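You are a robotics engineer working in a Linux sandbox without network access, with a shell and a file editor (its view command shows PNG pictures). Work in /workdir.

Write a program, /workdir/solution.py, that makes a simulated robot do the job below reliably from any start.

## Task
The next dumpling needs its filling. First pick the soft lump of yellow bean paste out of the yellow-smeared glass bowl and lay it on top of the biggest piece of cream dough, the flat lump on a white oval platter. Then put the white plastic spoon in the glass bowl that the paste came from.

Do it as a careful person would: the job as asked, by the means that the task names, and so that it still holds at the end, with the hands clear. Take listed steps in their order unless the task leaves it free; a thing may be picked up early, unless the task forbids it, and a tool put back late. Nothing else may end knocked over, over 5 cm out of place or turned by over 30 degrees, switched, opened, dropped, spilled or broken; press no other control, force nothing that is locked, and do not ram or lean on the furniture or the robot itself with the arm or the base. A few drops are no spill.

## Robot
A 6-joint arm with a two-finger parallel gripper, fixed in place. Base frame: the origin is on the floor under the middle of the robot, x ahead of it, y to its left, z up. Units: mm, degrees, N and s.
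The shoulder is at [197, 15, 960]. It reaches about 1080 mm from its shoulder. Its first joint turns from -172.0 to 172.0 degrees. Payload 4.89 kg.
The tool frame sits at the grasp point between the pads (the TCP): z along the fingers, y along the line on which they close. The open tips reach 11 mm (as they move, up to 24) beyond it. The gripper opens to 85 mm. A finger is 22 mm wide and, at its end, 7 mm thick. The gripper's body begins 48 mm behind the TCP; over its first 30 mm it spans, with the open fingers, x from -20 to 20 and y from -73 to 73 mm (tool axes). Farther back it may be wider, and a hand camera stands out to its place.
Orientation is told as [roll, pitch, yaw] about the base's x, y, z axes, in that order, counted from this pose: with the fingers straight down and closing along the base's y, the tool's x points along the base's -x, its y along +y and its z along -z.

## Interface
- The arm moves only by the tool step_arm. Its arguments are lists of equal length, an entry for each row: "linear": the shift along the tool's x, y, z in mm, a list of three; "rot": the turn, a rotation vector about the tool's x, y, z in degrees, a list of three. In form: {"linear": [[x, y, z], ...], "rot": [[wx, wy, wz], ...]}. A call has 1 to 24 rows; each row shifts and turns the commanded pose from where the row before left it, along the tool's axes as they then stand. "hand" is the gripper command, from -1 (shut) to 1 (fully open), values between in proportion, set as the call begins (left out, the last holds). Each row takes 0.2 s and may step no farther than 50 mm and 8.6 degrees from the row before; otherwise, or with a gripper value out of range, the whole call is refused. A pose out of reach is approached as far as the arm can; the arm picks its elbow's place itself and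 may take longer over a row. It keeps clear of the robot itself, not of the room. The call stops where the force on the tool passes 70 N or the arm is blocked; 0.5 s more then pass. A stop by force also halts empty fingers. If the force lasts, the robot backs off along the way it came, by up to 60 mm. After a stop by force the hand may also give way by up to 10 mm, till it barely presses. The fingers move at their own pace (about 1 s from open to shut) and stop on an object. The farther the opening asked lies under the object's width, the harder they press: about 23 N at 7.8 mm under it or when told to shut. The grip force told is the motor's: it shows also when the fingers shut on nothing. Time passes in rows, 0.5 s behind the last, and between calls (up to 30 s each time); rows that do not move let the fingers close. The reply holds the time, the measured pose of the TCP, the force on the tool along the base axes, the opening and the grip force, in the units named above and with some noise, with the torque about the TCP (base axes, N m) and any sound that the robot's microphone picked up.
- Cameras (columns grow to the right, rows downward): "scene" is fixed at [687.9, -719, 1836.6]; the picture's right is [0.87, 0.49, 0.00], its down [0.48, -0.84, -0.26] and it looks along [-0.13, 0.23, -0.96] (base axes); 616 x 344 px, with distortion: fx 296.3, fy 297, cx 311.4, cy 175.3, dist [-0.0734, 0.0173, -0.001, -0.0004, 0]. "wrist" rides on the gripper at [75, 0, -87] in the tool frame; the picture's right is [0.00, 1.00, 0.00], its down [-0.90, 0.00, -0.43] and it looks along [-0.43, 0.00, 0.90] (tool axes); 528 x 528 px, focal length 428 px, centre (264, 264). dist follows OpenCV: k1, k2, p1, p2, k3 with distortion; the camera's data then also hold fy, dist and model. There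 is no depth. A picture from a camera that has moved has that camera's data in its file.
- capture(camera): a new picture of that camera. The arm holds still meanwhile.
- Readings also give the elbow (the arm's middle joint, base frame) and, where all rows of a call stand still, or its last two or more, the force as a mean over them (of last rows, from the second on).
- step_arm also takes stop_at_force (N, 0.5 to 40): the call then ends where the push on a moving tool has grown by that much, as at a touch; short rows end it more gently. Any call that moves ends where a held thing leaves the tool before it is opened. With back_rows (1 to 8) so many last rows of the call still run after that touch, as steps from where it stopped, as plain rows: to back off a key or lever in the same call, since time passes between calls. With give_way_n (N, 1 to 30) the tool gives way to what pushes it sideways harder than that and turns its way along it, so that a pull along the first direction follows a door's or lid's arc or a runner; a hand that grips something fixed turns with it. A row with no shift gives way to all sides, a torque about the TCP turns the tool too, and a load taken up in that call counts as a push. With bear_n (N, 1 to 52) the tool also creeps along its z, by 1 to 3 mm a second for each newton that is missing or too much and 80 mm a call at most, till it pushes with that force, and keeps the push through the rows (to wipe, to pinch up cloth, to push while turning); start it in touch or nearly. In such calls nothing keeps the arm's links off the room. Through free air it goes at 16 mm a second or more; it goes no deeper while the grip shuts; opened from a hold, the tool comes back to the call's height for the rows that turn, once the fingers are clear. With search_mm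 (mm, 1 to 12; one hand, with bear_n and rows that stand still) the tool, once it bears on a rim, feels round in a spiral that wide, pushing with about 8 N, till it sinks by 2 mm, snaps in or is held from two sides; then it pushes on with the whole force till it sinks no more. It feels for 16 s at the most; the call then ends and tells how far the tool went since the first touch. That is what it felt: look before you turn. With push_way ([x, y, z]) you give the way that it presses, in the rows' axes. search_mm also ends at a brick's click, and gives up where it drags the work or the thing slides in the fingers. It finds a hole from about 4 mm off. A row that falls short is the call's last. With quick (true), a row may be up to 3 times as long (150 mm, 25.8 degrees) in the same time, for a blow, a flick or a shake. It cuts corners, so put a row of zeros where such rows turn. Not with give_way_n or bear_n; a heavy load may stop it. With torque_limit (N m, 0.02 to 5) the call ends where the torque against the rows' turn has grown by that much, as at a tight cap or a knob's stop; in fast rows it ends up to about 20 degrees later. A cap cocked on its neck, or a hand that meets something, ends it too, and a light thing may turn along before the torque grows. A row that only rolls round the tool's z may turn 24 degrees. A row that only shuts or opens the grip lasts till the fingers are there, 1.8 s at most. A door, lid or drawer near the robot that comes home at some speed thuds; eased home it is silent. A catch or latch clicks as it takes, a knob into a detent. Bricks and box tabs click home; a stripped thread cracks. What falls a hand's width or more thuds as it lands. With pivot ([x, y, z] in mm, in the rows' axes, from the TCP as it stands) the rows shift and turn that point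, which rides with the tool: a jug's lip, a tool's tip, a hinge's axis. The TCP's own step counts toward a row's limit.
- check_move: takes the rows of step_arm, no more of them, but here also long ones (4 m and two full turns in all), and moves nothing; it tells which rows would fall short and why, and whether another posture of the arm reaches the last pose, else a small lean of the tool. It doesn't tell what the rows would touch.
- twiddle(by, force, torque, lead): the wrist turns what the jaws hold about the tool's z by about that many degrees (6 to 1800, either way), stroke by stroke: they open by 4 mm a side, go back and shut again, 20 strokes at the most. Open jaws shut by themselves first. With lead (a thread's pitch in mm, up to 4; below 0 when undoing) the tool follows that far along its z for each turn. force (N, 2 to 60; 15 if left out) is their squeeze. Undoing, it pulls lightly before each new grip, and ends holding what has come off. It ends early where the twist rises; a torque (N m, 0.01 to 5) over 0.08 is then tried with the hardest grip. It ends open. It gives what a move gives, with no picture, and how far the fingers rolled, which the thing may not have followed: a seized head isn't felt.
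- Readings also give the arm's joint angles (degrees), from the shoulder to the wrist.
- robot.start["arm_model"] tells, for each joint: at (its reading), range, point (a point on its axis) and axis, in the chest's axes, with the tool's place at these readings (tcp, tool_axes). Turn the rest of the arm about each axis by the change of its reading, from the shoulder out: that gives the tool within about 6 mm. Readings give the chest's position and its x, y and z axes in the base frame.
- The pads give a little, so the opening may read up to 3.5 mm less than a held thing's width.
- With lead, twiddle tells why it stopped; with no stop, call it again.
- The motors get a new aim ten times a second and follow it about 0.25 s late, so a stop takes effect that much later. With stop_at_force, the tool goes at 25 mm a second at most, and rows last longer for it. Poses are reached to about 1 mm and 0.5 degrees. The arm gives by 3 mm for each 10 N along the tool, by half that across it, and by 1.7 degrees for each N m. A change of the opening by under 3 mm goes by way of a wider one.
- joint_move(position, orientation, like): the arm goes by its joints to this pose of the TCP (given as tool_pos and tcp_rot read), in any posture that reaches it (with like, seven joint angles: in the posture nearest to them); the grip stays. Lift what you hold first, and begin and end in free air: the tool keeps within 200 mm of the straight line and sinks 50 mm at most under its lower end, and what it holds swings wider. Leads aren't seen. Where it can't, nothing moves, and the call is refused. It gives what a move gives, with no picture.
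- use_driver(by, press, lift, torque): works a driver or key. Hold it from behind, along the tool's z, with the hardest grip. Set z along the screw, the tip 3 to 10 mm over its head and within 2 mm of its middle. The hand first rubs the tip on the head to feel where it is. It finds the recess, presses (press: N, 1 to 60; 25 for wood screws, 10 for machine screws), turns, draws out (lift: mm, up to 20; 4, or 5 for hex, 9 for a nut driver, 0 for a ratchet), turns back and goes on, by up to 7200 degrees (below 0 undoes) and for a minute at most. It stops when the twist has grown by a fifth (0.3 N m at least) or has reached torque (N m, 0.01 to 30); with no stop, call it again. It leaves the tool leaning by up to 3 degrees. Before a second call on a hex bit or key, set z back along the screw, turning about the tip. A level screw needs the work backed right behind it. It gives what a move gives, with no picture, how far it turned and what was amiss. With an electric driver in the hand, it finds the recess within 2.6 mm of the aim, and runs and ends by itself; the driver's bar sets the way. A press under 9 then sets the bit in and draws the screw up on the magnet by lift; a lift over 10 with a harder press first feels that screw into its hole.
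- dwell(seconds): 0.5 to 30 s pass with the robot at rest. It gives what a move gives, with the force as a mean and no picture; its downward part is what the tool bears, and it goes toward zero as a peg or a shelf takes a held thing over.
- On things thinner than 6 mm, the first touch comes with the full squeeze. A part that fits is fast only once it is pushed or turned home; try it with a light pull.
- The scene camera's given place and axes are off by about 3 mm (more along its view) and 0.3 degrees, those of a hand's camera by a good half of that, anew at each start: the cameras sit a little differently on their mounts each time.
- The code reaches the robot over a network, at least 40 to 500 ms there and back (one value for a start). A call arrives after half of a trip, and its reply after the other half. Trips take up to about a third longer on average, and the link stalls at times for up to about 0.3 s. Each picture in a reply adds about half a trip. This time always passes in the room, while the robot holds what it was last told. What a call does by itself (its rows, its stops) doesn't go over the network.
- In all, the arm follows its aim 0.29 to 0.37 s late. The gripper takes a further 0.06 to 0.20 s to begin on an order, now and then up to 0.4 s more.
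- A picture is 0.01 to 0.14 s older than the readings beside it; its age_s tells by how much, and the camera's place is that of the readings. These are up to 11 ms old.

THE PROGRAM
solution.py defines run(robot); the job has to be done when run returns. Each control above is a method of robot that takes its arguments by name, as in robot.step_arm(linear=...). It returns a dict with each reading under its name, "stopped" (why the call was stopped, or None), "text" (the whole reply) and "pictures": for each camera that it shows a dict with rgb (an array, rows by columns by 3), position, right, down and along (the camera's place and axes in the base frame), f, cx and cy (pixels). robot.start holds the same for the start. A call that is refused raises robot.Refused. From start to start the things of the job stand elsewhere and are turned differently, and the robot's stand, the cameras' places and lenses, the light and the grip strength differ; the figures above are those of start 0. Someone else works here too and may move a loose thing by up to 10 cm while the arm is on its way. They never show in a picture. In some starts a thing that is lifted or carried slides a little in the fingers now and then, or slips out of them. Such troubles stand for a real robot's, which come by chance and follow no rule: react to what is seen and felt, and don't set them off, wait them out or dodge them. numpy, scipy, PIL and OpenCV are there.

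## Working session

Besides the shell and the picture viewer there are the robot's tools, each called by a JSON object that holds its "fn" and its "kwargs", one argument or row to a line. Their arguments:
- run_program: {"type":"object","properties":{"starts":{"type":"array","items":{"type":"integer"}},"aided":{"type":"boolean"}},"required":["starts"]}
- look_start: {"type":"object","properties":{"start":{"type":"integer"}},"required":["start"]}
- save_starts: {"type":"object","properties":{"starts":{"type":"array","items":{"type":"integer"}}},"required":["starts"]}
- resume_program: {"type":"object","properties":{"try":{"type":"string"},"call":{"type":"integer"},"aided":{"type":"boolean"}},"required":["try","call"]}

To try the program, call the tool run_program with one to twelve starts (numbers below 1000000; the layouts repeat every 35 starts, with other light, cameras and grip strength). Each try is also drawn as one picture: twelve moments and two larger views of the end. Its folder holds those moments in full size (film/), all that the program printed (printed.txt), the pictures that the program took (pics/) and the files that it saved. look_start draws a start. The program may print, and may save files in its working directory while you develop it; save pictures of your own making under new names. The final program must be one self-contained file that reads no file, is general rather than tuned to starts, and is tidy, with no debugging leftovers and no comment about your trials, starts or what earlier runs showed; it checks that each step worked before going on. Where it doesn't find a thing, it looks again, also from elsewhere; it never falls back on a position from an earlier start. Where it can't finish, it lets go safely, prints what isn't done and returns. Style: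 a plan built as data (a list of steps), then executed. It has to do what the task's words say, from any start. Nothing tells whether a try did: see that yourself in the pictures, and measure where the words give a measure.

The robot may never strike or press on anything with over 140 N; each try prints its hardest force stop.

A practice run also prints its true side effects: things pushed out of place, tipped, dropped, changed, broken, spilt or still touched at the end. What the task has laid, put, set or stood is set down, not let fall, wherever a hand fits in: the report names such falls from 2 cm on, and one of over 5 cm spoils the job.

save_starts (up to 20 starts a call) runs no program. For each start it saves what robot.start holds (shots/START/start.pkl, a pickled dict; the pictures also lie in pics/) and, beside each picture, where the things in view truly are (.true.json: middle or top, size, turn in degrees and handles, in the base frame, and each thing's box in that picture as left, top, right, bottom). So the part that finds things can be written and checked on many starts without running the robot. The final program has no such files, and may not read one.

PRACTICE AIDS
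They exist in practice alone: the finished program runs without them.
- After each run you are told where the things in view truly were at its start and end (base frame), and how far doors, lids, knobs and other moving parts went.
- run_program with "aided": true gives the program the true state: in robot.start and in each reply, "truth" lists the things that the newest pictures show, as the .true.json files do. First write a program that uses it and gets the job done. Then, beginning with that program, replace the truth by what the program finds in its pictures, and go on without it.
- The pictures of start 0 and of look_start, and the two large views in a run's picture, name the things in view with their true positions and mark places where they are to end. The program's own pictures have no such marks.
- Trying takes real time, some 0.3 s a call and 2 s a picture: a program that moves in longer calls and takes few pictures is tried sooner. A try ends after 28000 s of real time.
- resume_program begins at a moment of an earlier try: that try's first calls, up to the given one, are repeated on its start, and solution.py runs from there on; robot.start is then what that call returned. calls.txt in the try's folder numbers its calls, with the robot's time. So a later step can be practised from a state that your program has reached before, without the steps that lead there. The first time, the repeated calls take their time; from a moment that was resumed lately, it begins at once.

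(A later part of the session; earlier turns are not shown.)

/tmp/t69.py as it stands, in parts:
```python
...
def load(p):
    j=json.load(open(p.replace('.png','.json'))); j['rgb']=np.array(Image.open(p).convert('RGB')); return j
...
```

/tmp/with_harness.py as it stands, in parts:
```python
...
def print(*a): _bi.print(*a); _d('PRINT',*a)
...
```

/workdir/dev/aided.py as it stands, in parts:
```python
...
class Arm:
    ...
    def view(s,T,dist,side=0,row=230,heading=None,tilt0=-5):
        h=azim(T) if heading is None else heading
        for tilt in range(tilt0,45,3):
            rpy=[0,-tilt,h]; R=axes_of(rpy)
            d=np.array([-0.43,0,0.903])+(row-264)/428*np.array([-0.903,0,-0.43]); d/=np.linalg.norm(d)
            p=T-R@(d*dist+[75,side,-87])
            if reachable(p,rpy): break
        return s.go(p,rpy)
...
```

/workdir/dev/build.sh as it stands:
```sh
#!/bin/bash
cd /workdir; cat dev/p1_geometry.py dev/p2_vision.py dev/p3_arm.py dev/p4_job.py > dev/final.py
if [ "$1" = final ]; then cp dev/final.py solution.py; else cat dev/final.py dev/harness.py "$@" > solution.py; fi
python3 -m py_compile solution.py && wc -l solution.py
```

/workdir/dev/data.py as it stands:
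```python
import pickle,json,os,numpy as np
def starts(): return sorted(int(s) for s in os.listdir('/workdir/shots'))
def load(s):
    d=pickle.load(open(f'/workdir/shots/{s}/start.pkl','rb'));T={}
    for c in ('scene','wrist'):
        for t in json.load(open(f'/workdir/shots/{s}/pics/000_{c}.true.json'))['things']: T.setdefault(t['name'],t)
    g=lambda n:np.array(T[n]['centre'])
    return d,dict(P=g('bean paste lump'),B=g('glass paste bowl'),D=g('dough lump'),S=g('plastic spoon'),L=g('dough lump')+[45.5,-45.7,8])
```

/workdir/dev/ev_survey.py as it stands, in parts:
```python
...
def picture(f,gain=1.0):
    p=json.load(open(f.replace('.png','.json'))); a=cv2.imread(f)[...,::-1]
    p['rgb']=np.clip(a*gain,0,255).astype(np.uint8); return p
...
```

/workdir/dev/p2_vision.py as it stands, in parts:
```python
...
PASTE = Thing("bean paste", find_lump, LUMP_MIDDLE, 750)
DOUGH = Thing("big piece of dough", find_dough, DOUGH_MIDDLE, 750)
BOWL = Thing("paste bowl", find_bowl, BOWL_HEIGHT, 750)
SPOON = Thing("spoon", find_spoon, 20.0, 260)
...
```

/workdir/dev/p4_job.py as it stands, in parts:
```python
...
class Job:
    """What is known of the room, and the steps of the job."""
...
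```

```bash
cd /workdir; pkill -f ev_survey; cat > dev/blind.py <<'E'

# practice only: the fixed camera fails to show one thing
_which=[]
_sp0=Job.spot; _search0=Job.search
def _blind(robot):
    if not _which:
        _which.append([PASTE,DOUGH,BOWL,SPOON,PASTE,DOUGH][int(abs(sum(robot.start['tool_pos']))*10)%6]); print('blind to',_which[0].name)
    return _which[0]
def spot(self,thing,view,near,radius):
    if thing is _blind(self.robot) and 'dist' in view.picture and view.picture['rgb'].shape[1]>600: return None
    return _sp0(self,thing,view,near,radius)
Job.spot=spot
def search(self,thing):
    n=self.robot.n; b=_blind(self.robot); vo=self.view_of
    def view_of(camera,picture=None):
        if camera=='scene' and picture is None and thing is b:
            v=vo(camera,self.robot.start['pictures']['scene']); v.clear[:]=0; return v
        return vo(camera,picture)
    self.view_of=view_of
    try: _search0(self,thing)
    finally: del self.view_of; print('search',thing.name,self.robot.n-n,'calls')
Job.search=search
E
export OMP_NUM_THREADS=1 OPENBLAS_NUM_THREADS=1; python3 dev/ev_survey.py PDBLH 1 > /tmp/ev1.txt 2>&1; python3 dev/ev_survey.py PDBLHS 1.3 $(seq 0 39) 217 211 > /tmp/ev2.txt 2>&1; cat /tmp/ev1.txt /tmp/ev2.txt
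```

```text
362 burnt [(217, 0.068), (211, 0.007), (103, 0.001), (107, 0.001), (1104, 0.001), (1090, 0.001)]
P none 0 [] off 0 []
D none 1 [217] off 0 []
B none 0 [] off 0 []
L none 0 [] off 0 []
H none 0 [] off 0 []
42 burnt [(217, 0.218), (211, 0.16), (17, 0.083), (27, 0.05), (19, 0.044), (34, 0.042)]
P none 1 [217] off 0 []
D none 9 [17, 19, 25, 27, 31, 34, 35, 217, 211] off 0 []
B none 0 [] off 0 []
L none 1 [217] off 0 []
H none 1 [217] off 0 []
S none 2 [27, 217] off 3 [(1, 46), (11, 49), (31, 58)]
```

```bash
cd /workdir; dev/build.sh dev/blind.py; python3 - <<'E'
import pickle
for s in list(range(0,24))+[217,1008]:
    d=pickle.load(open(f'/workdir/shots/{s}/start.pkl','rb')); print(s,'PDBSPD'[int(abs(sum(d['tool_pos']))*10)%6],end='; ')
E
```

```text
1316 solution.py
0 B; 1 D; 2 B; 3 P; 4 P; 5 P; 6 S; 7 D; 8 D; 9 D; 10 S; 11 B; 12 D; 13 P; 14 D; 15 P; 16 D; 17 D; 18 D; 19 P; 20 P; 21 D; 22 S; 23 D; 217 P; 1008 P; 
```

{"fn": "run_program", "kwargs": {
  "starts": [0,1,2,3,4,6,7,11,13,217],
  "aided": true
}}

```text
start 0: the program ran to its end; ended at 191 s after 71 calls; force stops 0; side effects: none; picture: runs/107_start0/film.png
truly, at the start (base frame, mm): bean paste lump middle [671.0, -560.0, 805.0]; dough lump middle [677.0, -277.0, 810.0]; plastic spoon middle [788.0, -298.0, 823.0], turned -174.0 degrees; glass paste bowl middle [624.0, -753.0, 832.0], turned -28.0 degrees; leaf shred middle [512.0, -459.0, 801.0]; leaf shred middle [518.0, -468.0, 801.0]
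truly, at the end (base frame, mm): bean paste lump middle [676.0, -278.0, 821.0]; dough lump middle [677.0, -277.0, 810.0]; plastic spoon middle [629.0, -761.0, 831.0], turned 127.0 degrees; glass paste bowl middle [624.0, -753.0, 832.0], turned -29.0 degrees; dough piece middle [706.0, -280.0, 811.0]; dough piece middle [713.0, -298.0, 811.0]; oval platter middle [723.0, -323.0, 818.0], turned -151.0 degrees; untied leaf parcel middle [771.0, -380.0, 810.0]; untied leaf parcel middle [739.0, -410.0, 811.0]; rice bowl middle [978.0, -452.0, 826.0], turned -135.0 degrees; tied leaf parcel middle [1018.0, -186.0, 810.0]; tied leaf parcel middle [1029.0, -218.0, 813.0]; leaf tie middle [1048.0, -260.0, 817.0]; glass oil bowl middle [921.0, -579.0, 832.0], turned -135.0 degrees; tied leaf parcel middle [1056.0, -189.0, 810.0]
truly, parts that move: top island drawer unit drawer slides from 0 (shut) to 475 (open) mm: 0 at the start, 0 to 0 on the way, 0 at the end
blind to paste bowl
search paste bowl 12 calls
Done: the paste lies on the dough and the spoon in the paste bowl.

start 1: the program ran to its end; ended at 149 s after 61 calls; force stops 0; side effects: none; picture: runs/107_start1/film.png
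truly, at the start (base frame, mm): bean paste lump middle [635.0, -524.0, 805.0]; dough lump middle [642.0, -242.0, 810.0]; plastic spoon middle [753.0, -263.0, 823.0], turned -174.0 degrees; glass paste bowl middle [523.0, -620.0, 832.0], turned -140.0 degrees; dough piece middle [670.0, -245.0, 811.0]; dough piece middle [678.0, -263.0, 811.0]; oval platter middle [687.0, -288.0, 818.0], turned -150.0 degrees; leaf shred middle [476.0, -424.0, 801.0]; leaf shred middle [482.0, -433.0, 801.0]; untied leaf parcel middle [704.0, -375.0, 811.0]; untied leaf parcel middle [736.0, -345.0, 810.0]
truly, at the end (base frame, mm): bean paste lump middle [639.0, -245.0, 821.0]; dough lump middle [642.0, -242.0, 810.0]; plastic spoon middle [533.0, -633.0, 832.0], turned 127.0 degrees; glass paste bowl middle [523.0, -620.0, 832.0], turned -140.0 degrees; dough piece middle [670.0, -245.0, 811.0]; dough piece middle [678.0, -263.0, 811.0]; oval platter middle [687.0, -288.0, 818.0], turned -150.0 degrees; untied leaf parcel middle [736.0, -345.0, 810.0]; untied leaf parcel middle [704.0, -375.0, 811.0]; rice bowl middle [943.0, -417.0, 826.0], turned -135.0 degrees; glass oil bowl middle [886.0, -544.0, 832.0], turned -135.0 degrees
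truly, parts that move: top island drawer unit drawer slides from 0 (shut) to 475 (open) mm: 0 at the start, 0 to 0 on the way, 0 at the end
blind to big piece of dough
search big piece of dough 2 calls
Done: the paste lies on the dough and the spoon in the paste bowl.

start 2: the program ran to its end; ended at 178 s after 71 calls; force stops 0; side effects: none; picture: runs/107_start2/film.png
truly, at the start (base frame, mm): bean paste lump middle [777.0, -524.0, 805.0]; dough lump middle [783.0, -242.0, 810.0]; plastic spoon middle [894.0, -263.0, 823.0], turned -174.0 degrees; glass paste bowl middle [697.0, -717.0, 832.0], turned -106.0 degrees
truly, at the end (base frame, mm): bean paste lump middle [785.0, -243.0, 821.0]; dough lump middle [783.0, -242.0, 810.0]; plastic spoon middle [703.0, -717.0, 831.0], turned 133.0 degrees; glass paste bowl middle [697.0, -716.0, 832.0], turned -106.0 degrees; dough piece middle [812.0, -245.0, 811.0]; dough piece middle [820.0, -263.0, 811.0]; oval platter middle [829.0, -287.0, 818.0], turned -150.0 degrees; untied leaf parcel middle [877.0, -345.0, 810.0]; untied leaf parcel middle [845.0, -374.0, 811.0]; rice bowl middle [1084.0, -417.0, 826.0], turned -135.0 degrees; tied leaf parcel middle [1125.0, -150.0, 810.0]; tied leaf parcel middle [1135.0, -182.0, 813.0]; leaf tie middle [1154.0, -225.0, 817.0]; glass oil bowl middle [1027.0, -544.0, 832.0], turned -135.0 degrees; tied leaf parcel middle [1162.0, -153.0, 810.0]
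truly, parts that move: top island drawer unit drawer slides from 0 (shut) to 475 (open) mm: 0 at the start, 0 to 0 on the way, 0 at the end
blind to paste bowl
search paste bowl 12 calls
Done: the paste lies on the dough and the spoon in the paste bowl.

start 3: the program ran to its end; ended at 146 s after 65 calls; force stops 0; side effects: none; picture: runs/107_start3/film.png
truly, at the start (base frame, mm): bean paste lump middle [706.0, -524.0, 805.0]; dough lump middle [712.0, -242.0, 810.0]; plastic spoon middle [824.0, -263.0, 823.0], turned -174.0 degrees; glass paste bowl middle [678.0, -727.0, 832.0], turned -45.0 degrees
truly, at the end (base frame, mm): bean paste lump middle [709.0, -245.0, 821.0]; dough lump middle [712.0, -242.0, 810.0]; plastic spoon middle [686.0, -735.0, 831.0], turned 131.0 degrees; glass paste bowl middle [678.0, -727.0, 832.0], turned -45.0 degrees; dough piece middle [741.0, -245.0, 811.0]; dough piece middle [749.0, -263.0, 811.0]; oval platter middle [758.0, -288.0, 818.0], turned -150.0 degrees; untied leaf parcel middle [806.0, -345.0, 810.0]; untied leaf parcel middle [775.0, -374.0, 811.0]; rice bowl middle [1013.0, -417.0, 826.0], turned -135.0 degrees; tied leaf parcel middle [1054.0, -150.0, 810.0]; tied leaf parcel middle [1064.0, -182.0, 813.0]; leaf tie middle [1083.0, -225.0, 817.0]; glass oil bowl middle [956.0, -544.0, 832.0], turned -135.0 degrees
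truly, parts that move: top island drawer unit drawer slides from 0 (shut) to 475 (open) mm: 0 at the start, 0 to 0 on the way, 0 at the end; second island drawer unit drawer slides from 0 (shut) to 475 (open) mm: 0 at the start, 0 to 0 on the way, 0 at the end; third island drawer unit drawer slides from 0 (shut) to 475 (open) mm: 0 at the start, 0 to 0 on the way, 0 at the end
blind to bean paste
search bean paste 6 calls
Done: the paste lies on the dough and the spoon in the paste bowl.

start 4: the program ran to its end; ended at 183 s after 65 calls; force stops 0; side effects: none; picture: runs/107_start4/film.png
truly, at the start (base frame, mm): bean paste lump middle [741.0, -489.0, 805.0]; dough lump middle [748.0, -207.0, 810.0]; plastic spoon middle [859.0, -227.0, 823.0], turned -174.0 degrees; glass paste bowl middle [677.0, -679.0, 832.0], turned -88.0 degrees; leaf shred middle [583.0, -388.0, 801.0]; leaf shred middle [588.0, -397.0, 801.0]; dinner plate middle [368.0, -749.0, 812.0], turned -135.0 degrees
truly, at the end (base frame, mm): bean paste lump middle [747.0, -208.0, 821.0]; dough lump middle [748.0, -207.0, 810.0]; plastic spoon middle [684.0, -688.0, 831.0], turned 133.0 degrees; glass paste bowl middle [677.0, -679.0, 832.0], turned -88.0 degrees; dough piece middle [776.0, -209.0, 811.0]; dough piece middle [784.0, -228.0, 811.0]; oval platter middle [793.0, -252.0, 818.0], turned -150.0 degrees; untied leaf parcel middle [842.0, -309.0, 810.0]; untied leaf parcel middle [810.0, -339.0, 811.0]; rice bowl middle [1049.0, -381.0, 826.0], turned -135.0 degrees; glass oil bowl middle [992.0, -508.0, 832.0], turned -135.0 degrees
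truly, parts that move: top island drawer unit drawer slides from 0 (shut) to 475 (open) mm: 0 at the start, 0 to 0 on the way, 0 at the end
blind to bean paste
search bean paste 6 calls
Done: the paste lies on the dough and the spoon in the paste bowl.

start 6: the program ran to its end; ended at 136 s after 61 calls; force stops 0; side effects: none; picture: runs/107_start6/film.png
truly, at the start (base frame, mm): bean paste lump middle [671.0, -560.0, 805.0]; dough lump middle [677.0, -277.0, 810.0]; plastic spoon middle [788.0, -298.0, 823.0], turned -174.0 degrees; glass paste bowl middle [541.0, -689.0, 832.0], turned -142.0 degrees; dinner plate middle [297.0, -820.0, 812.0], turned -135.0 degrees; tongs middle [135.0, -962.0, 815.0], turned -43.0 degrees
truly, at the end (base frame, mm): bean paste lump middle [676.0, -278.0, 821.0]; dough lump middle [677.0, -277.0, 810.0]; plastic spoon middle [548.0, -701.0, 831.0], turned 126.0 degrees; glass paste bowl middle [542.0, -690.0, 832.0], turned -142.0 degrees; dough piece middle [706.0, -280.0, 811.0]; dough piece middle [714.0, -298.0, 811.0]; oval platter middle [723.0, -323.0, 818.0], turned -150.0 degrees; untied leaf parcel middle [771.0, -380.0, 810.0]; untied leaf parcel middle [739.0, -410.0, 811.0]; rice bowl middle [978.0, -452.0, 826.0], turned -135.0 degrees; glass oil bowl middle [921.0, -579.0, 832.0], turned -135.0 degrees
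truly, parts that move: top island drawer unit drawer slides from 0 (shut) to 475 (open) mm: 0 at the start, 0 to 0 on the way, 0 at the end
blind to spoon
search spoon 2 calls
Done: the paste lies on the dough and the spoon in the paste bowl.

start 7: the program ran to its end; ended at 182 s after 85 calls; force stops 0; side effects: none; picture: runs/107_start7/film.png
truly, at the start (base frame, mm): bean paste lump middle [671.0, -489.0, 805.0]; dough lump middle [677.0, -207.0, 810.0]; plastic spoon middle [788.0, -227.0, 823.0], turned -174.0 degrees; glass paste bowl middle [598.0, -593.0, 832.0], turned -141.0 degrees
truly, at the end (base frame, mm): bean paste lump middle [675.0, -208.0, 821.0]; dough lump middle [677.0, -207.0, 810.0]; plastic spoon middle [607.0, -603.0, 832.0], turned 132.0 degrees; glass paste bowl middle [598.0, -594.0, 832.0], turned -141.0 degrees; dough piece middle [706.0, -209.0, 811.0]; dough piece middle [714.0, -228.0, 811.0]; oval platter middle [723.0, -252.0, 818.0], turned -150.0 degrees; untied leaf parcel middle [771.0, -309.0, 810.0]; untied leaf parcel middle [739.0, -339.0, 811.0]; leaf shred middle [518.0, -397.0, 801.0]; rice bowl middle [978.0, -381.0, 826.0], turned -135.0 degrees; tied leaf parcel middle [1018.0, -115.0, 810.0]; top island drawer unit drawer middle [691.0, -460.0, 684.0], slid to 0.0 (shut 0.0, open 475.0); glass oil bowl middle [921.0, -508.0, 832.0], turned -135.0 degrees; tied leaf parcel middle [1056.0, -118.0, 810.0]
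truly, parts that move: top island drawer unit drawer slides from 0 (shut) to 475 (open) mm: 0 at the start, 0 to 0 on the way, 0 at the end; second island drawer unit drawer slides from 0 (shut) to 475 (open) mm: 0 at the start, 0 to 0 on the way, 0 at the end
blind to big piece of dough
search big piece of dough 2 calls
Done: the paste lies on the dough and the spoon in the paste bowl.

start 11: the program ran to its end; ended at 191 s after 71 calls; force stops 0; side effects: none; picture: runs/107_start11/film.png
truly, at the start (base frame, mm): bean paste lump middle [741.0, -560.0, 805.0]; dough lump middle [748.0, -277.0, 810.0]; plastic spoon middle [859.0, -298.0, 823.0], turned -174.0 degrees; glass paste bowl middle [727.0, -759.0, 832.0], turned -174.0 degrees; dough piece middle [776.0, -280.0, 811.0]; dough piece middle [784.0, -298.0, 811.0]; oval platter middle [793.0, -323.0, 818.0], turned -150.0 degrees
truly, at the end (base frame, mm): bean paste lump middle [745.0, -279.0, 821.0]; dough lump middle [748.0, -277.0, 810.0]; plastic spoon middle [736.0, -770.0, 832.0], turned 132.0 degrees; glass paste bowl middle [727.0, -759.0, 832.0], turned -174.0 degrees; dough piece middle [776.0, -280.0, 811.0]; dough piece middle [784.0, -298.0, 811.0]; oval platter middle [793.0, -323.0, 818.0], turned -150.0 degrees; untied leaf parcel middle [842.0, -380.0, 810.0]; untied leaf parcel middle [810.0, -410.0, 811.0]; rice bowl middle [1049.0, -452.0, 826.0], turned -135.0 degrees; tied leaf parcel middle [1089.0, -185.0, 810.0]; glass oil bowl middle [992.0, -579.0, 832.0], turned -135.0 degrees
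truly, parts that move: top island drawer unit drawer slides from 0 (shut) to 475 (open) mm: 0 at the start, 0 to 0 on the way, 0 at the end
blind to paste bowl
search paste bowl 12 calls
Done: the paste lies on the dough and the spoon in the paste bowl.

start 13: the program ran to its end; ended at 156 s after 63 calls; force stops 0; side effects: none; picture: runs/107_start13/film.png
truly, at the start (base frame, mm): bean paste lump middle [706.0, -524.0, 805.0]; dough lump middle [712.0, -242.0, 810.0]; plastic spoon middle [824.0, -263.0, 823.0], turned -174.0 degrees; glass paste bowl middle [532.0, -643.0, 832.0], turned 143.0 degrees; leaf shred middle [547.0, -424.0, 801.0]; leaf shred middle [553.0, -433.0, 801.0]
truly, at the end (base frame, mm): bean paste lump middle [712.0, -241.0, 821.0]; dough lump middle [712.0, -242.0, 810.0]; plastic spoon middle [541.0, -655.0, 832.0], turned 127.0 degrees; glass paste bowl middle [532.0, -644.0, 832.0], turned 142.0 degrees; dough piece middle [741.0, -245.0, 811.0]; dough piece middle [749.0, -263.0, 811.0]; oval platter middle [758.0, -288.0, 818.0], turned -150.0 degrees; untied leaf parcel middle [806.0, -345.0, 810.0]; untied leaf parcel middle [775.0, -374.0, 811.0]; rice bowl middle [1013.0, -417.0, 826.0], turned -135.0 degrees; tied leaf parcel middle [1054.0, -150.0, 810.0]; tied leaf parcel middle [1064.0, -182.0, 813.0]; leaf tie middle [1083.0, -225.0, 817.0]; glass oil bowl middle [956.0, -544.0, 832.0], turned -135.0 degrees; tied leaf parcel middle [1091.0, -153.0, 810.0]
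truly, parts that move: top island drawer unit drawer slides from 0 (shut) to 475 (open) mm: 0 at the start, 0 to 0 on the way, 0 at the end; second island drawer unit drawer slides from 0 (shut) to 475 (open) mm: 0 at the start, 0 to 0 on the way, 0 at the end; third island drawer unit drawer slides from 0 (shut) to 475 (open) mm: 0 at the start, 0 to 0 on the way, 0 at the end
blind to bean paste
search bean paste 4 calls
Done: the paste lies on the dough and the spoon in the paste bowl.

start 217: the program ran to its end; ended at 200 s after 91 calls; force stops 0; side effects: none; picture: runs/107_start217/film.png
truly, at the start (base frame, mm): bean paste lump middle [671.0, -489.0, 805.0]; dough lump middle [677.0, -207.0, 810.0]; plastic spoon middle [788.0, -227.0, 823.0], turned -174.0 degrees; glass paste bowl middle [598.0, -593.0, 832.0], turned -141.0 degrees; leaf shred middle [512.0, -388.0, 801.0]; leaf shred middle [518.0, -397.0, 801.0]; oval platter middle [723.0, -252.0, 818.0], turned -150.0 degrees; untied leaf parcel middle [739.0, -339.0, 811.0]; dough piece middle [713.0, -228.0, 811.0]; dough piece middle [706.0, -209.0, 811.0]; untied leaf parcel middle [771.0, -309.0, 810.0]
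truly, at the end (base frame, mm): bean paste lump middle [677.0, -207.0, 821.0]; dough lump middle [677.0, -207.0, 810.0]; plastic spoon middle [606.0, -602.0, 831.0], turned 133.0 degrees; glass paste bowl middle [598.0, -593.0, 832.0], turned -141.0 degrees; dough piece middle [706.0, -209.0, 811.0]; dough piece middle [714.0, -228.0, 811.0]; oval platter middle [723.0, -252.0, 818.0], turned -151.0 degrees; untied leaf parcel middle [771.0, -309.0, 810.0]; untied leaf parcel middle [739.0, -339.0, 811.0]; rice bowl middle [978.0, -381.0, 826.0], turned -135.0 degrees; glass oil bowl middle [921.0, -508.0, 832.0], turned -135.0 degrees
truly, parts that move: top island drawer unit drawer slides from 0 (shut) to 475 (open) mm: 0 at the start, 0 to 0 on the way, 0 at the end
blind to bean paste
search bean paste 2 calls
search big piece of dough 2 calls
Done: the paste lies on the dough and the spoon in the paste bowl.
```

```bash
cd /workdir; ls runs | tail -3; dev/build.sh final; cp dev/final.py dev/final_v7.py; md5sum solution.py dev/final_v7.py; awk 'length>100' solution.py | wc -l; grep -n -i "truth\|open(\|pickle\|debug\|practice\|blind\|trial" solution.py; diff dev/final_v6.py solution.py; python3 - <<'E'
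import ast,re
s=open('/workdir/solution.py').read(); t=ast.parse(s)
names=[n.name for n in ast.walk(t) if isinstance(n,(ast.FunctionDef,ast.ClassDef))]+[x.id for n in t.body if isinstance(n,ast.Assign) for g in n.targets for x in ast.walk(g) if isinstance(x,ast.Name)]
print('unused:',[n for n in names if len(re.findall(r'\b'+n+r'\b',s))<2])
E
```

```text
107_start4
107_start6
107_start7
1247 solution.py
1d45b461eaed9d940c246ca42438d1f3  solution.py
1d45b461eaed9d940c246ca42438d1f3  dev/final_v7.py
0
345c345
<             if (long > 55 or area < 0.6 * short * long or depth < 0.48
---
>             if (long > 55 or area < 0.55 * short * long or depth < 0.48
405c405,406
<     white = chart.seen & (red - blue < -0.17) & (red - blue > -0.42) & (red > -0.17)
---
>     burnt_out = (light > np.log(245)) & (red - blue < 0)
>     white = chart.seen & ((red - blue < -0.17) | burnt_out) & (red - blue > -0.42) & (red > -0.17)
440,447c441,448
< def find_platter_rim(view, near):
<     """Points round the rim of the platter at this place; none unless all of it is in sight."""
<     chart = Chart(view, near, 330, 2.0)
<     for hull, _ in white_patches(chart):
<         whole = 0.75 < cv2.contourArea(hull) * chart.cell ** 2 / PLATTER_AREA < 1.25
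<         if whole and cv2.pointPolygonTest(hull, [330 / chart.cell] * 2, False) > 0:
<             return chart.place(outlines(filled(chart.seen.shape, hull))[0][:, 0])
<     return np.empty((0, 3))
---
> def find_platters(view, near, radius):
>     """Points round the rim of each platter that is wholly in sight, the nearest first."""
>     chart = Chart(view, near, radius + 180, 2.0)
>     rims = [chart.place(outlines(filled(white.shape, hull))[0][:, 0])
>             for hull, white in white_patches(chart)
>             if 0.75 < cv2.contourArea(hull) * chart.cell ** 2 / PLATTER_AREA < 1.25]
>     return sorted((rim for rim in rims if apart(rim.mean(0), near) < radius),
>                   key=lambda rim: apart(rim.mean(0), near))
531a533
> SOUGHT_BY = {PASTE: BOWL, BOWL: PASTE, DOUGH: PASTE, SPOON: DOUGH}
725c727
<         """Where the thing was last seen; failing that, at the dough or amid the fixed picture."""
---
>         """Where the thing was last seen; failing that, by a related thing or amid the picture."""
729c731
<         return at_height(self.places.get(thing, self.places.get(DOUGH, middle)),
---
>         return at_height(self.places.get(thing, self.places.get(SOUGHT_BY[thing], middle)),
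747a750,753
>     def platters(self, near, radius):
>         scene = self.view_of("scene", self.robot.start["pictures"]["scene"])
>         return find_platters(scene, at_height(near, self.counter + PLATTER_HEIGHT), radius)
> 
751,752c757,759
<         for shift in [0 * UP, *(160 * direction(np.arange(0, 360, 60)))]:
<             if self.spot_by_hand(thing, middle + shift, 150):
---
>         likely = [rim.mean(0) for rim in self.platters(middle, 450)] if thing is DOUGH else []
>         for near in [*likely, middle, *(middle + 160 * direction(np.arange(0, 360, 60)))]:
>             if self.spot_by_hand(thing, at_height(near, middle[2]), 150):
876c883
<         """Measure the counter's height and take everything's place from the fixed camera."""
---
>         """Measure the counter's height and find everything, by the fixed camera if it can."""
880c887
<             self.spot_in_scene(DOUGH, scene)
---
>             self.spot_in_scene(BOWL, scene)
891,892c898,901
<         for thing in (PASTE, DOUGH, BOWL, SPOON):
<             self.spot_in_scene(thing, scene)
---
>         for thing in (PASTE, DOUGH, BOWL):
>             if not self.spot_in_scene(thing, scene) and thing not in self.places:
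>                 self.search(thing)
>         self.spot_in_scene(SPOON, scene)
895,896c904
<         platter = at_height(self.expected(DOUGH), self.counter + PLATTER_HEIGHT)
<         self.platter_rim = find_platter_rim(scene, platter)
---
>         self.platter_rim = next(iter(self.platters(self.expected(DOUGH), 150)), self.platter_rim)
unused: []
```

{"fn": "run_program", "kwargs": {
  "starts": [223,224,225,226,227,228,229,230,231,232,233,234]
}}

```text
start 223: the program ran to its end; ended at 115 s after 59 calls; force stops 0; side effects: none; picture: runs/108_start223/film.png
truly, at the start (base frame, mm): bean paste lump middle [706.0, -524.0, 805.0]; dough lump middle [712.0, -242.0, 810.0]; plastic spoon middle [824.0, -263.0, 823.0], turned -174.0 degrees; glass paste bowl middle [532.0, -643.0, 832.0], turned 143.0 degrees; leaf shred middle [547.0, -424.0, 801.0]; leaf shred middle [553.0, -433.0, 801.0]
truly, at the end (base frame, mm): bean paste lump middle [710.0, -243.0, 821.0]; dough lump middle [712.0, -242.0, 810.0]; plastic spoon middle [540.0, -655.0, 831.0], turned 129.0 degrees; glass paste bowl middle [533.0, -644.0, 832.0], turned 142.0 degrees; dough piece middle [741.0, -245.0, 811.0]; dough piece middle [749.0, -263.0, 811.0]; oval platter middle [758.0, -288.0, 818.0], turned -150.0 degrees; untied leaf parcel middle [806.0, -345.0, 810.0]; untied leaf parcel middle [775.0, -374.0, 811.0]; leaf shred middle [547.0, -424.0, 801.0]; leaf shred middle [553.0, -433.0, 801.0]; rice bowl middle [1013.0, -417.0, 826.0], turned -135.0 degrees; tied leaf parcel middle [1054.0, -150.0, 810.0]; tied leaf parcel middle [1064.0, -182.0, 813.0]; leaf tie middle [1083.0, -225.0, 817.0]; glass oil bowl middle [956.0, -544.0, 832.0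], turned -135.0 degrees
truly, parts that move: top island drawer unit drawer slides from 0 (shut) to 475 (open) mm: 0 at the start, 0 to 0 on the way, 0 at the end; second island drawer unit drawer slides from 0 (shut) to 475 (open) mm: 0 at the start, 0 to 0 on the way, 0 at the end
Done: the paste lies on the dough and the spoon in the paste bowl.

start 224: the program ran to its end; ended at 170 s after 79 calls; force stops 0; side effects: none; picture: runs/108_start224/film.png
truly, at the start (base frame, mm): bean paste lump middle [741.0, -489.0, 805.0]; dough lump middle [748.0, -207.0, 810.0]; plastic spoon middle [859.0, -228.0, 823.0], turned -174.0 degrees; glass paste bowl middle [638.0, -539.0, 832.0], turned -151.0 degrees
truly, at the end (base frame, mm): bean paste lump middle [745.0, -205.0, 821.0]; dough lump middle [748.0, -207.0, 810.0]; plastic spoon middle [647.0, -545.0, 831.0], turned 138.0 degrees; glass paste bowl middle [638.0, -539.0, 832.0], turned -151.0 degrees; dough piece middle [776.0, -209.0, 811.0]; dough piece middle [784.0, -228.0, 811.0]; oval platter middle [793.0, -252.0, 818.0], turned -151.0 degrees; untied leaf parcel middle [842.0, -310.0, 810.0]; untied leaf parcel middle [810.0, -339.0, 811.0]; leaf shred middle [588.0, -397.0, 801.0]
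truly, parts that move: top island drawer unit drawer slides from 0 (shut) to 475 (open) mm: 0 at the start, 0 to 0 on the way, 0 at the end
Done: the paste lies on the dough and the spoon in the paste bowl.

start 225: the program ran to its end; ended at 213 s after 83 calls; force stops 0; side effects: none; picture: runs/108_start225/film.png
truly, at the start (base frame, mm): bean paste lump middle [741.0, -489.0, 805.0]; dough lump middle [748.0, -207.0, 810.0]; plastic spoon middle [859.0, -228.0, 823.0], turned -174.0 degrees; glass paste bowl middle [677.0, -602.0, 832.0], turned 70.0 degrees; leaf shred middle [582.0, -388.0, 801.0]; leaf shred middle [588.0, -397.0, 801.0]; dinner plate middle [368.0, -750.0, 812.0], turned -135.0 degrees
truly, at the end (base frame, mm): bean paste lump middle [747.0, -206.0, 821.0]; dough lump middle [748.0, -207.0, 810.0]; plastic spoon middle [688.0, -610.0, 832.0], turned 136.0 degrees; glass paste bowl middle [676.0, -601.0, 832.0], turned 70.0 degrees; dough piece middle [776.0, -209.0, 811.0]; dough piece middle [784.0, -228.0, 811.0]; oval platter middle [793.0, -252.0, 818.0], turned -151.0 degrees; untied leaf parcel middle [842.0, -310.0, 810.0]; untied leaf parcel middle [810.0, -339.0, 811.0]; rice bowl middle [1049.0, -381.0, 826.0], turned -135.0 degrees; glass oil bowl middle [992.0, -509.0, 832.0], turned -135.0 degrees
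truly, parts that move: top island drawer unit drawer slides from 0 (shut) to 475 (open) mm: 0 at the start, 0 to 0 on the way, 0 at the end
Done: the paste lies on the dough and the spoon in the paste bowl.

start 226: the program ran to its end; ended at 134 s after 59 calls; force stops 0; side effects: none; picture: runs/108_start226/film.png
truly, at the start (base frame, mm): bean paste lump middle [741.0, -560.0, 805.0]; dough lump middle [748.0, -277.0, 810.0]; plastic spoon middle [859.0, -298.0, 823.0], turned -174.0 degrees; glass paste bowl middle [704.0, -759.0, 832.0], turned -56.0 degrees
truly, at the end (base frame, mm): bean paste lump middle [745.0, -278.0, 821.0]; dough lump middle [748.0, -277.0, 810.0]; plastic spoon middle [714.0, -769.0, 832.0], turned 131.0 degrees; glass paste bowl middle [704.0, -759.0, 832.0], turned -56.0 degrees; dough piece middle [776.0, -280.0, 811.0]; dough piece middle [784.0, -298.0, 811.0]; oval platter middle [793.0, -323.0, 818.0], turned -150.0 degrees; untied leaf parcel middle [842.0, -380.0, 810.0]; untied leaf parcel middle [810.0, -410.0, 811.0]; rice bowl middle [1049.0, -452.0, 826.0], turned -135.0 degrees; tied leaf parcel middle [1089.0, -185.0, 810.0]; tied leaf parcel middle [1099.0, -218.0, 813.0]; leaf tie middle [1119.0, -260.0, 817.0]; glass oil bowl middle [992.0, -579.0, 832.0], turned -135.0 degrees; tied leaf parcel middle [1127.0, -188.0, 810.0]
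truly, parts that move: top island drawer unit drawer slides from 0 (shut) to 475 (open) mm: 0 at the start, 0 to 0 on the way, 0 at the end
Done: the paste lies on the dough and the spoon in the paste bowl.

start 227: the program ran to its end; ended at 132 s after 59 calls; force stops 0; side effects: none; picture: runs/108_start227/film.png
truly, at the start (base frame, mm): bean paste lump middle [706.0, -524.0, 805.0]; dough lump middle [712.0, -242.0, 810.0]; plastic spoon middle [824.0, -263.0, 823.0], turned -174.0 degrees; glass paste bowl middle [579.0, -632.0, 832.0], turned 179.0 degrees; leaf shred middle [547.0, -424.0, 801.0]; leaf shred middle [553.0, -433.0, 801.0]; dinner plate middle [332.0, -785.0, 812.0], turned -135.0 degrees; untied leaf parcel middle [775.0, -374.0, 811.0]
truly, at the end (base frame, mm): bean paste lump middle [711.0, -245.0, 821.0]; dough lump middle [712.0, -242.0, 810.0]; plastic spoon middle [581.0, -641.0, 831.0], turned 128.0 degrees; glass paste bowl middle [579.0, -632.0, 832.0], turned 179.0 degrees; dough piece middle [741.0, -245.0, 811.0]; dough piece middle [749.0, -263.0, 811.0]; oval platter middle [758.0, -288.0, 818.0], turned -150.0 degrees; untied leaf parcel middle [806.0, -345.0, 810.0]; untied leaf parcel middle [775.0, -374.0, 811.0]; leaf shred middle [547.0, -424.0, 801.0]; leaf shred middle [553.0, -433.0, 801.0]; rice bowl middle [1013.0, -417.0, 826.0], turned -135.0 degrees; tied leaf parcel middle [1054.0, -150.0, 810.0]; glass oil bowl middle [956.0, -544.0, 832.0], turned -135.0 degrees
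Done: the paste lies on the dough and the spoon in the paste bowl.

start 228: the program ran to its end; ended at 115 s after 59 calls; force stops 0; side effects: none; picture: runs/108_start228/film.png
truly, at the start (base frame, mm): bean paste lump middle [635.0, -524.0, 805.0]; dough lump middle [642.0, -242.0, 810.0]; plastic spoon middle [753.0, -263.0, 823.0], turned -174.0 degrees; glass paste bowl middle [596.0, -686.0, 832.0], turned -9.0 degrees; dough piece middle [670.0, -245.0, 811.0]; dough piece middle [678.0, -263.0, 811.0]; oval platter middle [687.0, -288.0, 818.0], turned -150.0 degrees; untied leaf parcel middle [704.0, -375.0, 811.0]
truly, at the end (base frame, mm): bean paste lump middle [640.0, -241.0, 821.0]; dough lump middle [642.0, -242.0, 810.0]; plastic spoon middle [606.0, -695.0, 832.0], turned 128.0 degrees; glass paste bowl middle [595.0, -686.0, 832.0], turned -9.0 degrees; dough piece middle [670.0, -245.0, 811.0]; dough piece middle [678.0, -263.0, 811.0]; oval platter middle [687.0, -288.0, 818.0], turned -150.0 degrees; untied leaf parcel middle [736.0, -345.0, 810.0]; untied leaf parcel middle [704.0, -375.0, 811.0]; tie offcut middle [959.0, -144.0, 814.0]; rice bowl middle [943.0, -417.0, 826.0], turned -135.0 degrees; tied leaf parcel middle [983.0, -150.0, 810.0]; tied leaf parcel middle [993.0, -182.0, 813.0]; leaf tie middle [1013.0, -225.0, 817.0]; glass oil bowl middle [886.0, -544.0, 832.0], turned -135.0 degrees
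truly, parts that move: top island drawer unit drawer slides from 0 (shut) to 475 (open) mm: 0 at the start, 0 to 0 on the way, 0 at the end
Done: the paste lies on the dough and the spoon in the paste bowl.

start 229: the program ran to its end; ended at 184 s after 79 calls; force stops 0; side effects: none; picture: runs/108_start229/film.png
truly, at the start (base frame, mm): bean paste lump middle [741.0, -560.0, 805.0]; dough lump middle [748.0, -277.0, 810.0]; plastic spoon middle [859.0, -298.0, 823.0], turned -174.0 degrees; glass paste bowl middle [721.0, -680.0, 832.0], turned -168.0 degrees
truly, at the end (base frame, mm): bean paste lump middle [746.0, -278.0, 821.0]; dough lump middle [748.0, -277.0, 810.0]; plastic spoon middle [733.0, -691.0, 832.0], turned 135.0 degrees; glass paste bowl middle [722.0, -682.0, 832.0], turned -167.0 degrees; dough piece middle [776.0, -280.0, 811.0]; dough piece middle [784.0, -298.0, 811.0]; oval platter middle [793.0, -323.0, 818.0], turned -150.0 degrees; untied leaf parcel middle [842.0, -380.0, 810.0]; untied leaf parcel middle [810.0, -410.0, 811.0]; rice bowl middle [1049.0, -452.0, 826.0], turned -135.0 degrees; tied leaf parcel middle [1089.0, -186.0, 810.0]; tied leaf parcel middle [1099.0, -218.0, 813.0]; leaf tie middle [1119.0, -260.0, 817.0]; glass oil bowl middle [992.0, -579.0, 832.0], turned -135.0 degrees
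truly, parts that move: top island drawer unit drawer slides from 0 (shut) to 475 (open) mm: 0 at the start, 0 to 0 on the way, 0 at the end; second island drawer unit drawer slides from 0 (shut) to 475 (open) mm: 0 at the start, 0 to 0 on the way, 0 at the end; third island drawer unit drawer slides from 0 (shut) to 475 (open) mm: 0 at the start, 0 to 0 on the way, 0 at the end
Done: the paste lies on the dough and the spoon in the paste bowl.

start 230: the program ran to its end; ended at 169 s after 79 calls; force stops 0; side effects: none; picture: runs/108_start230/film.png
truly, at the start (base frame, mm): bean paste lump middle [706.0, -524.0, 805.0]; dough lump middle [712.0, -242.0, 810.0]; plastic spoon middle [824.0, -263.0, 823.0], turned -174.0 degrees; glass paste bowl middle [670.0, -621.0, 832.0], turned -136.0 degrees; leaf shred middle [547.0, -424.0, 801.0]; leaf shred middle [553.0, -433.0, 801.0]; dinner plate middle [332.0, -785.0, 812.0], turned -135.0 degrees
truly, at the end (base frame, mm): bean paste lump middle [710.0, -242.0, 821.0]; dough lump middle [712.0, -242.0, 810.0]; plastic spoon middle [678.0, -626.0, 831.0], turned 134.0 degrees; glass paste bowl middle [670.0, -621.0, 832.0], turned -136.0 degrees; dough piece middle [741.0, -245.0, 811.0]; dough piece middle [749.0, -263.0, 811.0]; oval platter middle [758.0, -287.0, 818.0], turned -150.0 degrees; untied leaf parcel middle [806.0, -345.0, 810.0]; untied leaf parcel middle [775.0, -374.0, 811.0]; leaf shred middle [547.0, -424.0, 801.0]; leaf shred middle [553.0, -433.0, 801.0]; rice bowl middle [1013.0, -417.0, 826.0], turned -135.0 degrees; glass oil bowl middle [956.0, -544.0, 832.0], turned -135.0 degrees
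Done: the paste lies on the dough and the spoon in the paste bowl.

start 231: the program ran to its end; ended at 132 s after 59 calls; force stops 0; side effects: none; picture: runs/108_start231/film.png
truly, at the start (base frame, mm): bean paste lump middle [741.0, -489.0, 805.0]; dough lump middle [748.0, -207.0, 810.0]; plastic spoon middle [859.0, -228.0, 823.0], turned -174.0 degrees; glass paste bowl middle [693.0, -711.0, 832.0], turned -86.0 degrees; dough piece middle [776.0, -209.0, 811.0]; dough piece middle [784.0, -228.0, 811.0]; oval platter middle [793.0, -252.0, 818.0], turned -151.0 degrees
truly, at the end (base frame, mm): bean paste lump middle [746.0, -209.0, 821.0]; dough lump middle [748.0, -207.0, 810.0]; plastic spoon middle [700.0, -720.0, 831.0], turned 132.0 degrees; glass paste bowl middle [693.0, -711.0, 832.0], turned -86.0 degrees; dough piece middle [776.0, -209.0, 811.0]; dough piece middle [784.0, -228.0, 811.0]; oval platter middle [793.0, -252.0, 818.0], turned -151.0 degrees; untied leaf parcel middle [842.0, -310.0, 810.0]; untied leaf parcel middle [810.0, -339.0, 811.0]; rice bowl middle [1049.0, -381.0, 826.0], turned -135.0 degrees; glass oil bowl middle [992.0, -509.0, 832.0], turned -135.0 degrees
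truly, parts that move: top island drawer unit drawer slides from 0 (shut) to 475 (open) mm: 0 at the start, 0 to 0 on the way, 0 at the end
Done: the paste lies on the dough and the spoon in the paste bowl.

start 232: the program ran to its end; ended at 135 s after 59 calls; force stops 0; side effects: none; picture: runs/108_start232/film.png
truly, at the start (base frame, mm): bean paste lump middle [741.0, -489.0, 805.0]; dough lump middle [748.0, -207.0, 810.0]; plastic spoon middle [859.0, -227.0, 823.0], turned -174.0 degrees; glass paste bowl middle [613.0, -648.0, 832.0], turned 48.0 degrees; leaf shred middle [583.0, -388.0, 801.0]; leaf shred middle [588.0, -397.0, 801.0]; dough piece middle [776.0, -209.0, 811.0]; dough piece middle [784.0, -228.0, 811.0]
truly, at the end (base frame, mm): bean paste lump middle [747.0, -206.0, 821.0]; dough lump middle [748.0, -207.0, 810.0]; plastic spoon middle [619.0, -655.0, 831.0], turned 131.0 degrees; glass paste bowl middle [613.0, -648.0, 832.0], turned 48.0 degrees; dough piece middle [776.0, -209.0, 811.0]; dough piece middle [784.0, -228.0, 811.0]; oval platter middle [793.0, -252.0, 818.0], turned -150.0 degrees; untied leaf parcel middle [842.0, -309.0, 810.0]; untied leaf parcel middle [810.0, -339.0, 811.0]; tie offcut middle [1065.0, -108.0, 814.0]; rice bowl middle [1049.0, -381.0, 826.0], turned -135.0 degrees; tied leaf parcel middle [1089.0, -115.0, 810.0]; tied leaf parcel middle [1099.0, -147.0, 813.0]; leaf tie middle [1119.0, -189.0, 817.0]; glass oil bowl middle [992.0, -508.0, 832.0], turned -135.0 degrees; tied leaf parcel middle [1127.0, -118.0, 810.0]
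truly, parts that move: top island drawer unit drawer slides from 0 (shut) to 475 (open) mm: 0 at the start, 0 to 0 on the way, 0 at the end
Done: the paste lies on the dough and the spoon in the paste bowl.

start 233: the program ran to its end; ended at 130 s after 59 calls; force stops 0; side effects: none; picture: runs/108_start233/film.png
truly, at the start (base frame, mm): bean paste lump middle [741.0, -560.0, 805.0]; dough lump middle [748.0, -277.0, 810.0]; plastic spoon middle [859.0, -298.0, 823.0], turned -174.0 degrees; glass paste bowl middle [645.0, -693.0, 832.0], turned -107.0 degrees
truly, at the end (base frame, mm): bean paste lump middle [746.0, -279.0, 821.0]; dough lump middle [748.0, -277.0, 810.0]; plastic spoon middle [652.0, -704.0, 832.0], turned 130.0 degrees; glass paste bowl middle [645.0, -693.0, 832.0], turned -107.0 degrees; dough piece middle [776.0, -280.0, 811.0]; dough piece middle [784.0, -298.0, 811.0]; oval platter middle [793.0, -323.0, 818.0], turned -150.0 degrees; untied leaf parcel middle [842.0, -380.0, 810.0]; untied leaf parcel middle [810.0, -410.0, 811.0]; rice bowl middle [1049.0, -452.0, 826.0], turned -135.0 degrees; glass oil bowl middle [992.0, -579.0, 832.0], turned -135.0 degrees
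truly, parts that move: top island drawer unit drawer slides from 0 (shut) to 475 (open) mm: 0 at the start, 0 to 0 on the way, 0 at the end
Done: the paste lies on the dough and the spoon in the paste bowl.

start 234: the program ran to its end; ended at 154 s after 81 calls; force stops 0; side effects: none; picture: runs/108_start234/film.png
truly, at the start (base frame, mm): bean paste lump middle [671.0, -560.0, 805.0]; dough lump middle [677.0, -277.0, 810.0]; plastic spoon middle [788.0, -298.0, 823.0], turned -174.0 degrees; glass paste bowl middle [569.0, -626.0, 832.0], turned 91.0 degrees; leaf shred middle [512.0, -459.0, 801.0]; leaf shred middle [518.0, -468.0, 801.0]; dinner plate middle [297.0, -820.0, 812.0], turned -135.0 degrees
truly, at the end (base frame, mm): bean paste lump middle [675.0, -279.0, 821.0]; dough lump middle [677.0, -277.0, 810.0]; plastic spoon middle [570.0, -631.0, 831.0], turned 129.0 degrees; glass paste bowl middle [568.0, -626.0, 832.0], turned 90.0 degrees; dough piece middle [706.0, -280.0, 811.0]; dough piece middle [713.0, -298.0, 811.0]; oval platter middle [723.0, -323.0, 818.0], turned -150.0 degrees; untied leaf parcel middle [771.0, -380.0, 810.0]; untied leaf parcel middle [739.0, -410.0, 811.0]; leaf shred middle [512.0, -459.0, 801.0]; leaf shred middle [518.0, -468.0, 801.0]
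truly, parts that move: top island drawer unit drawer slides from 0 (shut) to 475 (open) mm: 0 at the start, 0 to 0 on the way, 0 at the end
Done: the paste lies on the dough and the spoon in the paste bowl.
```

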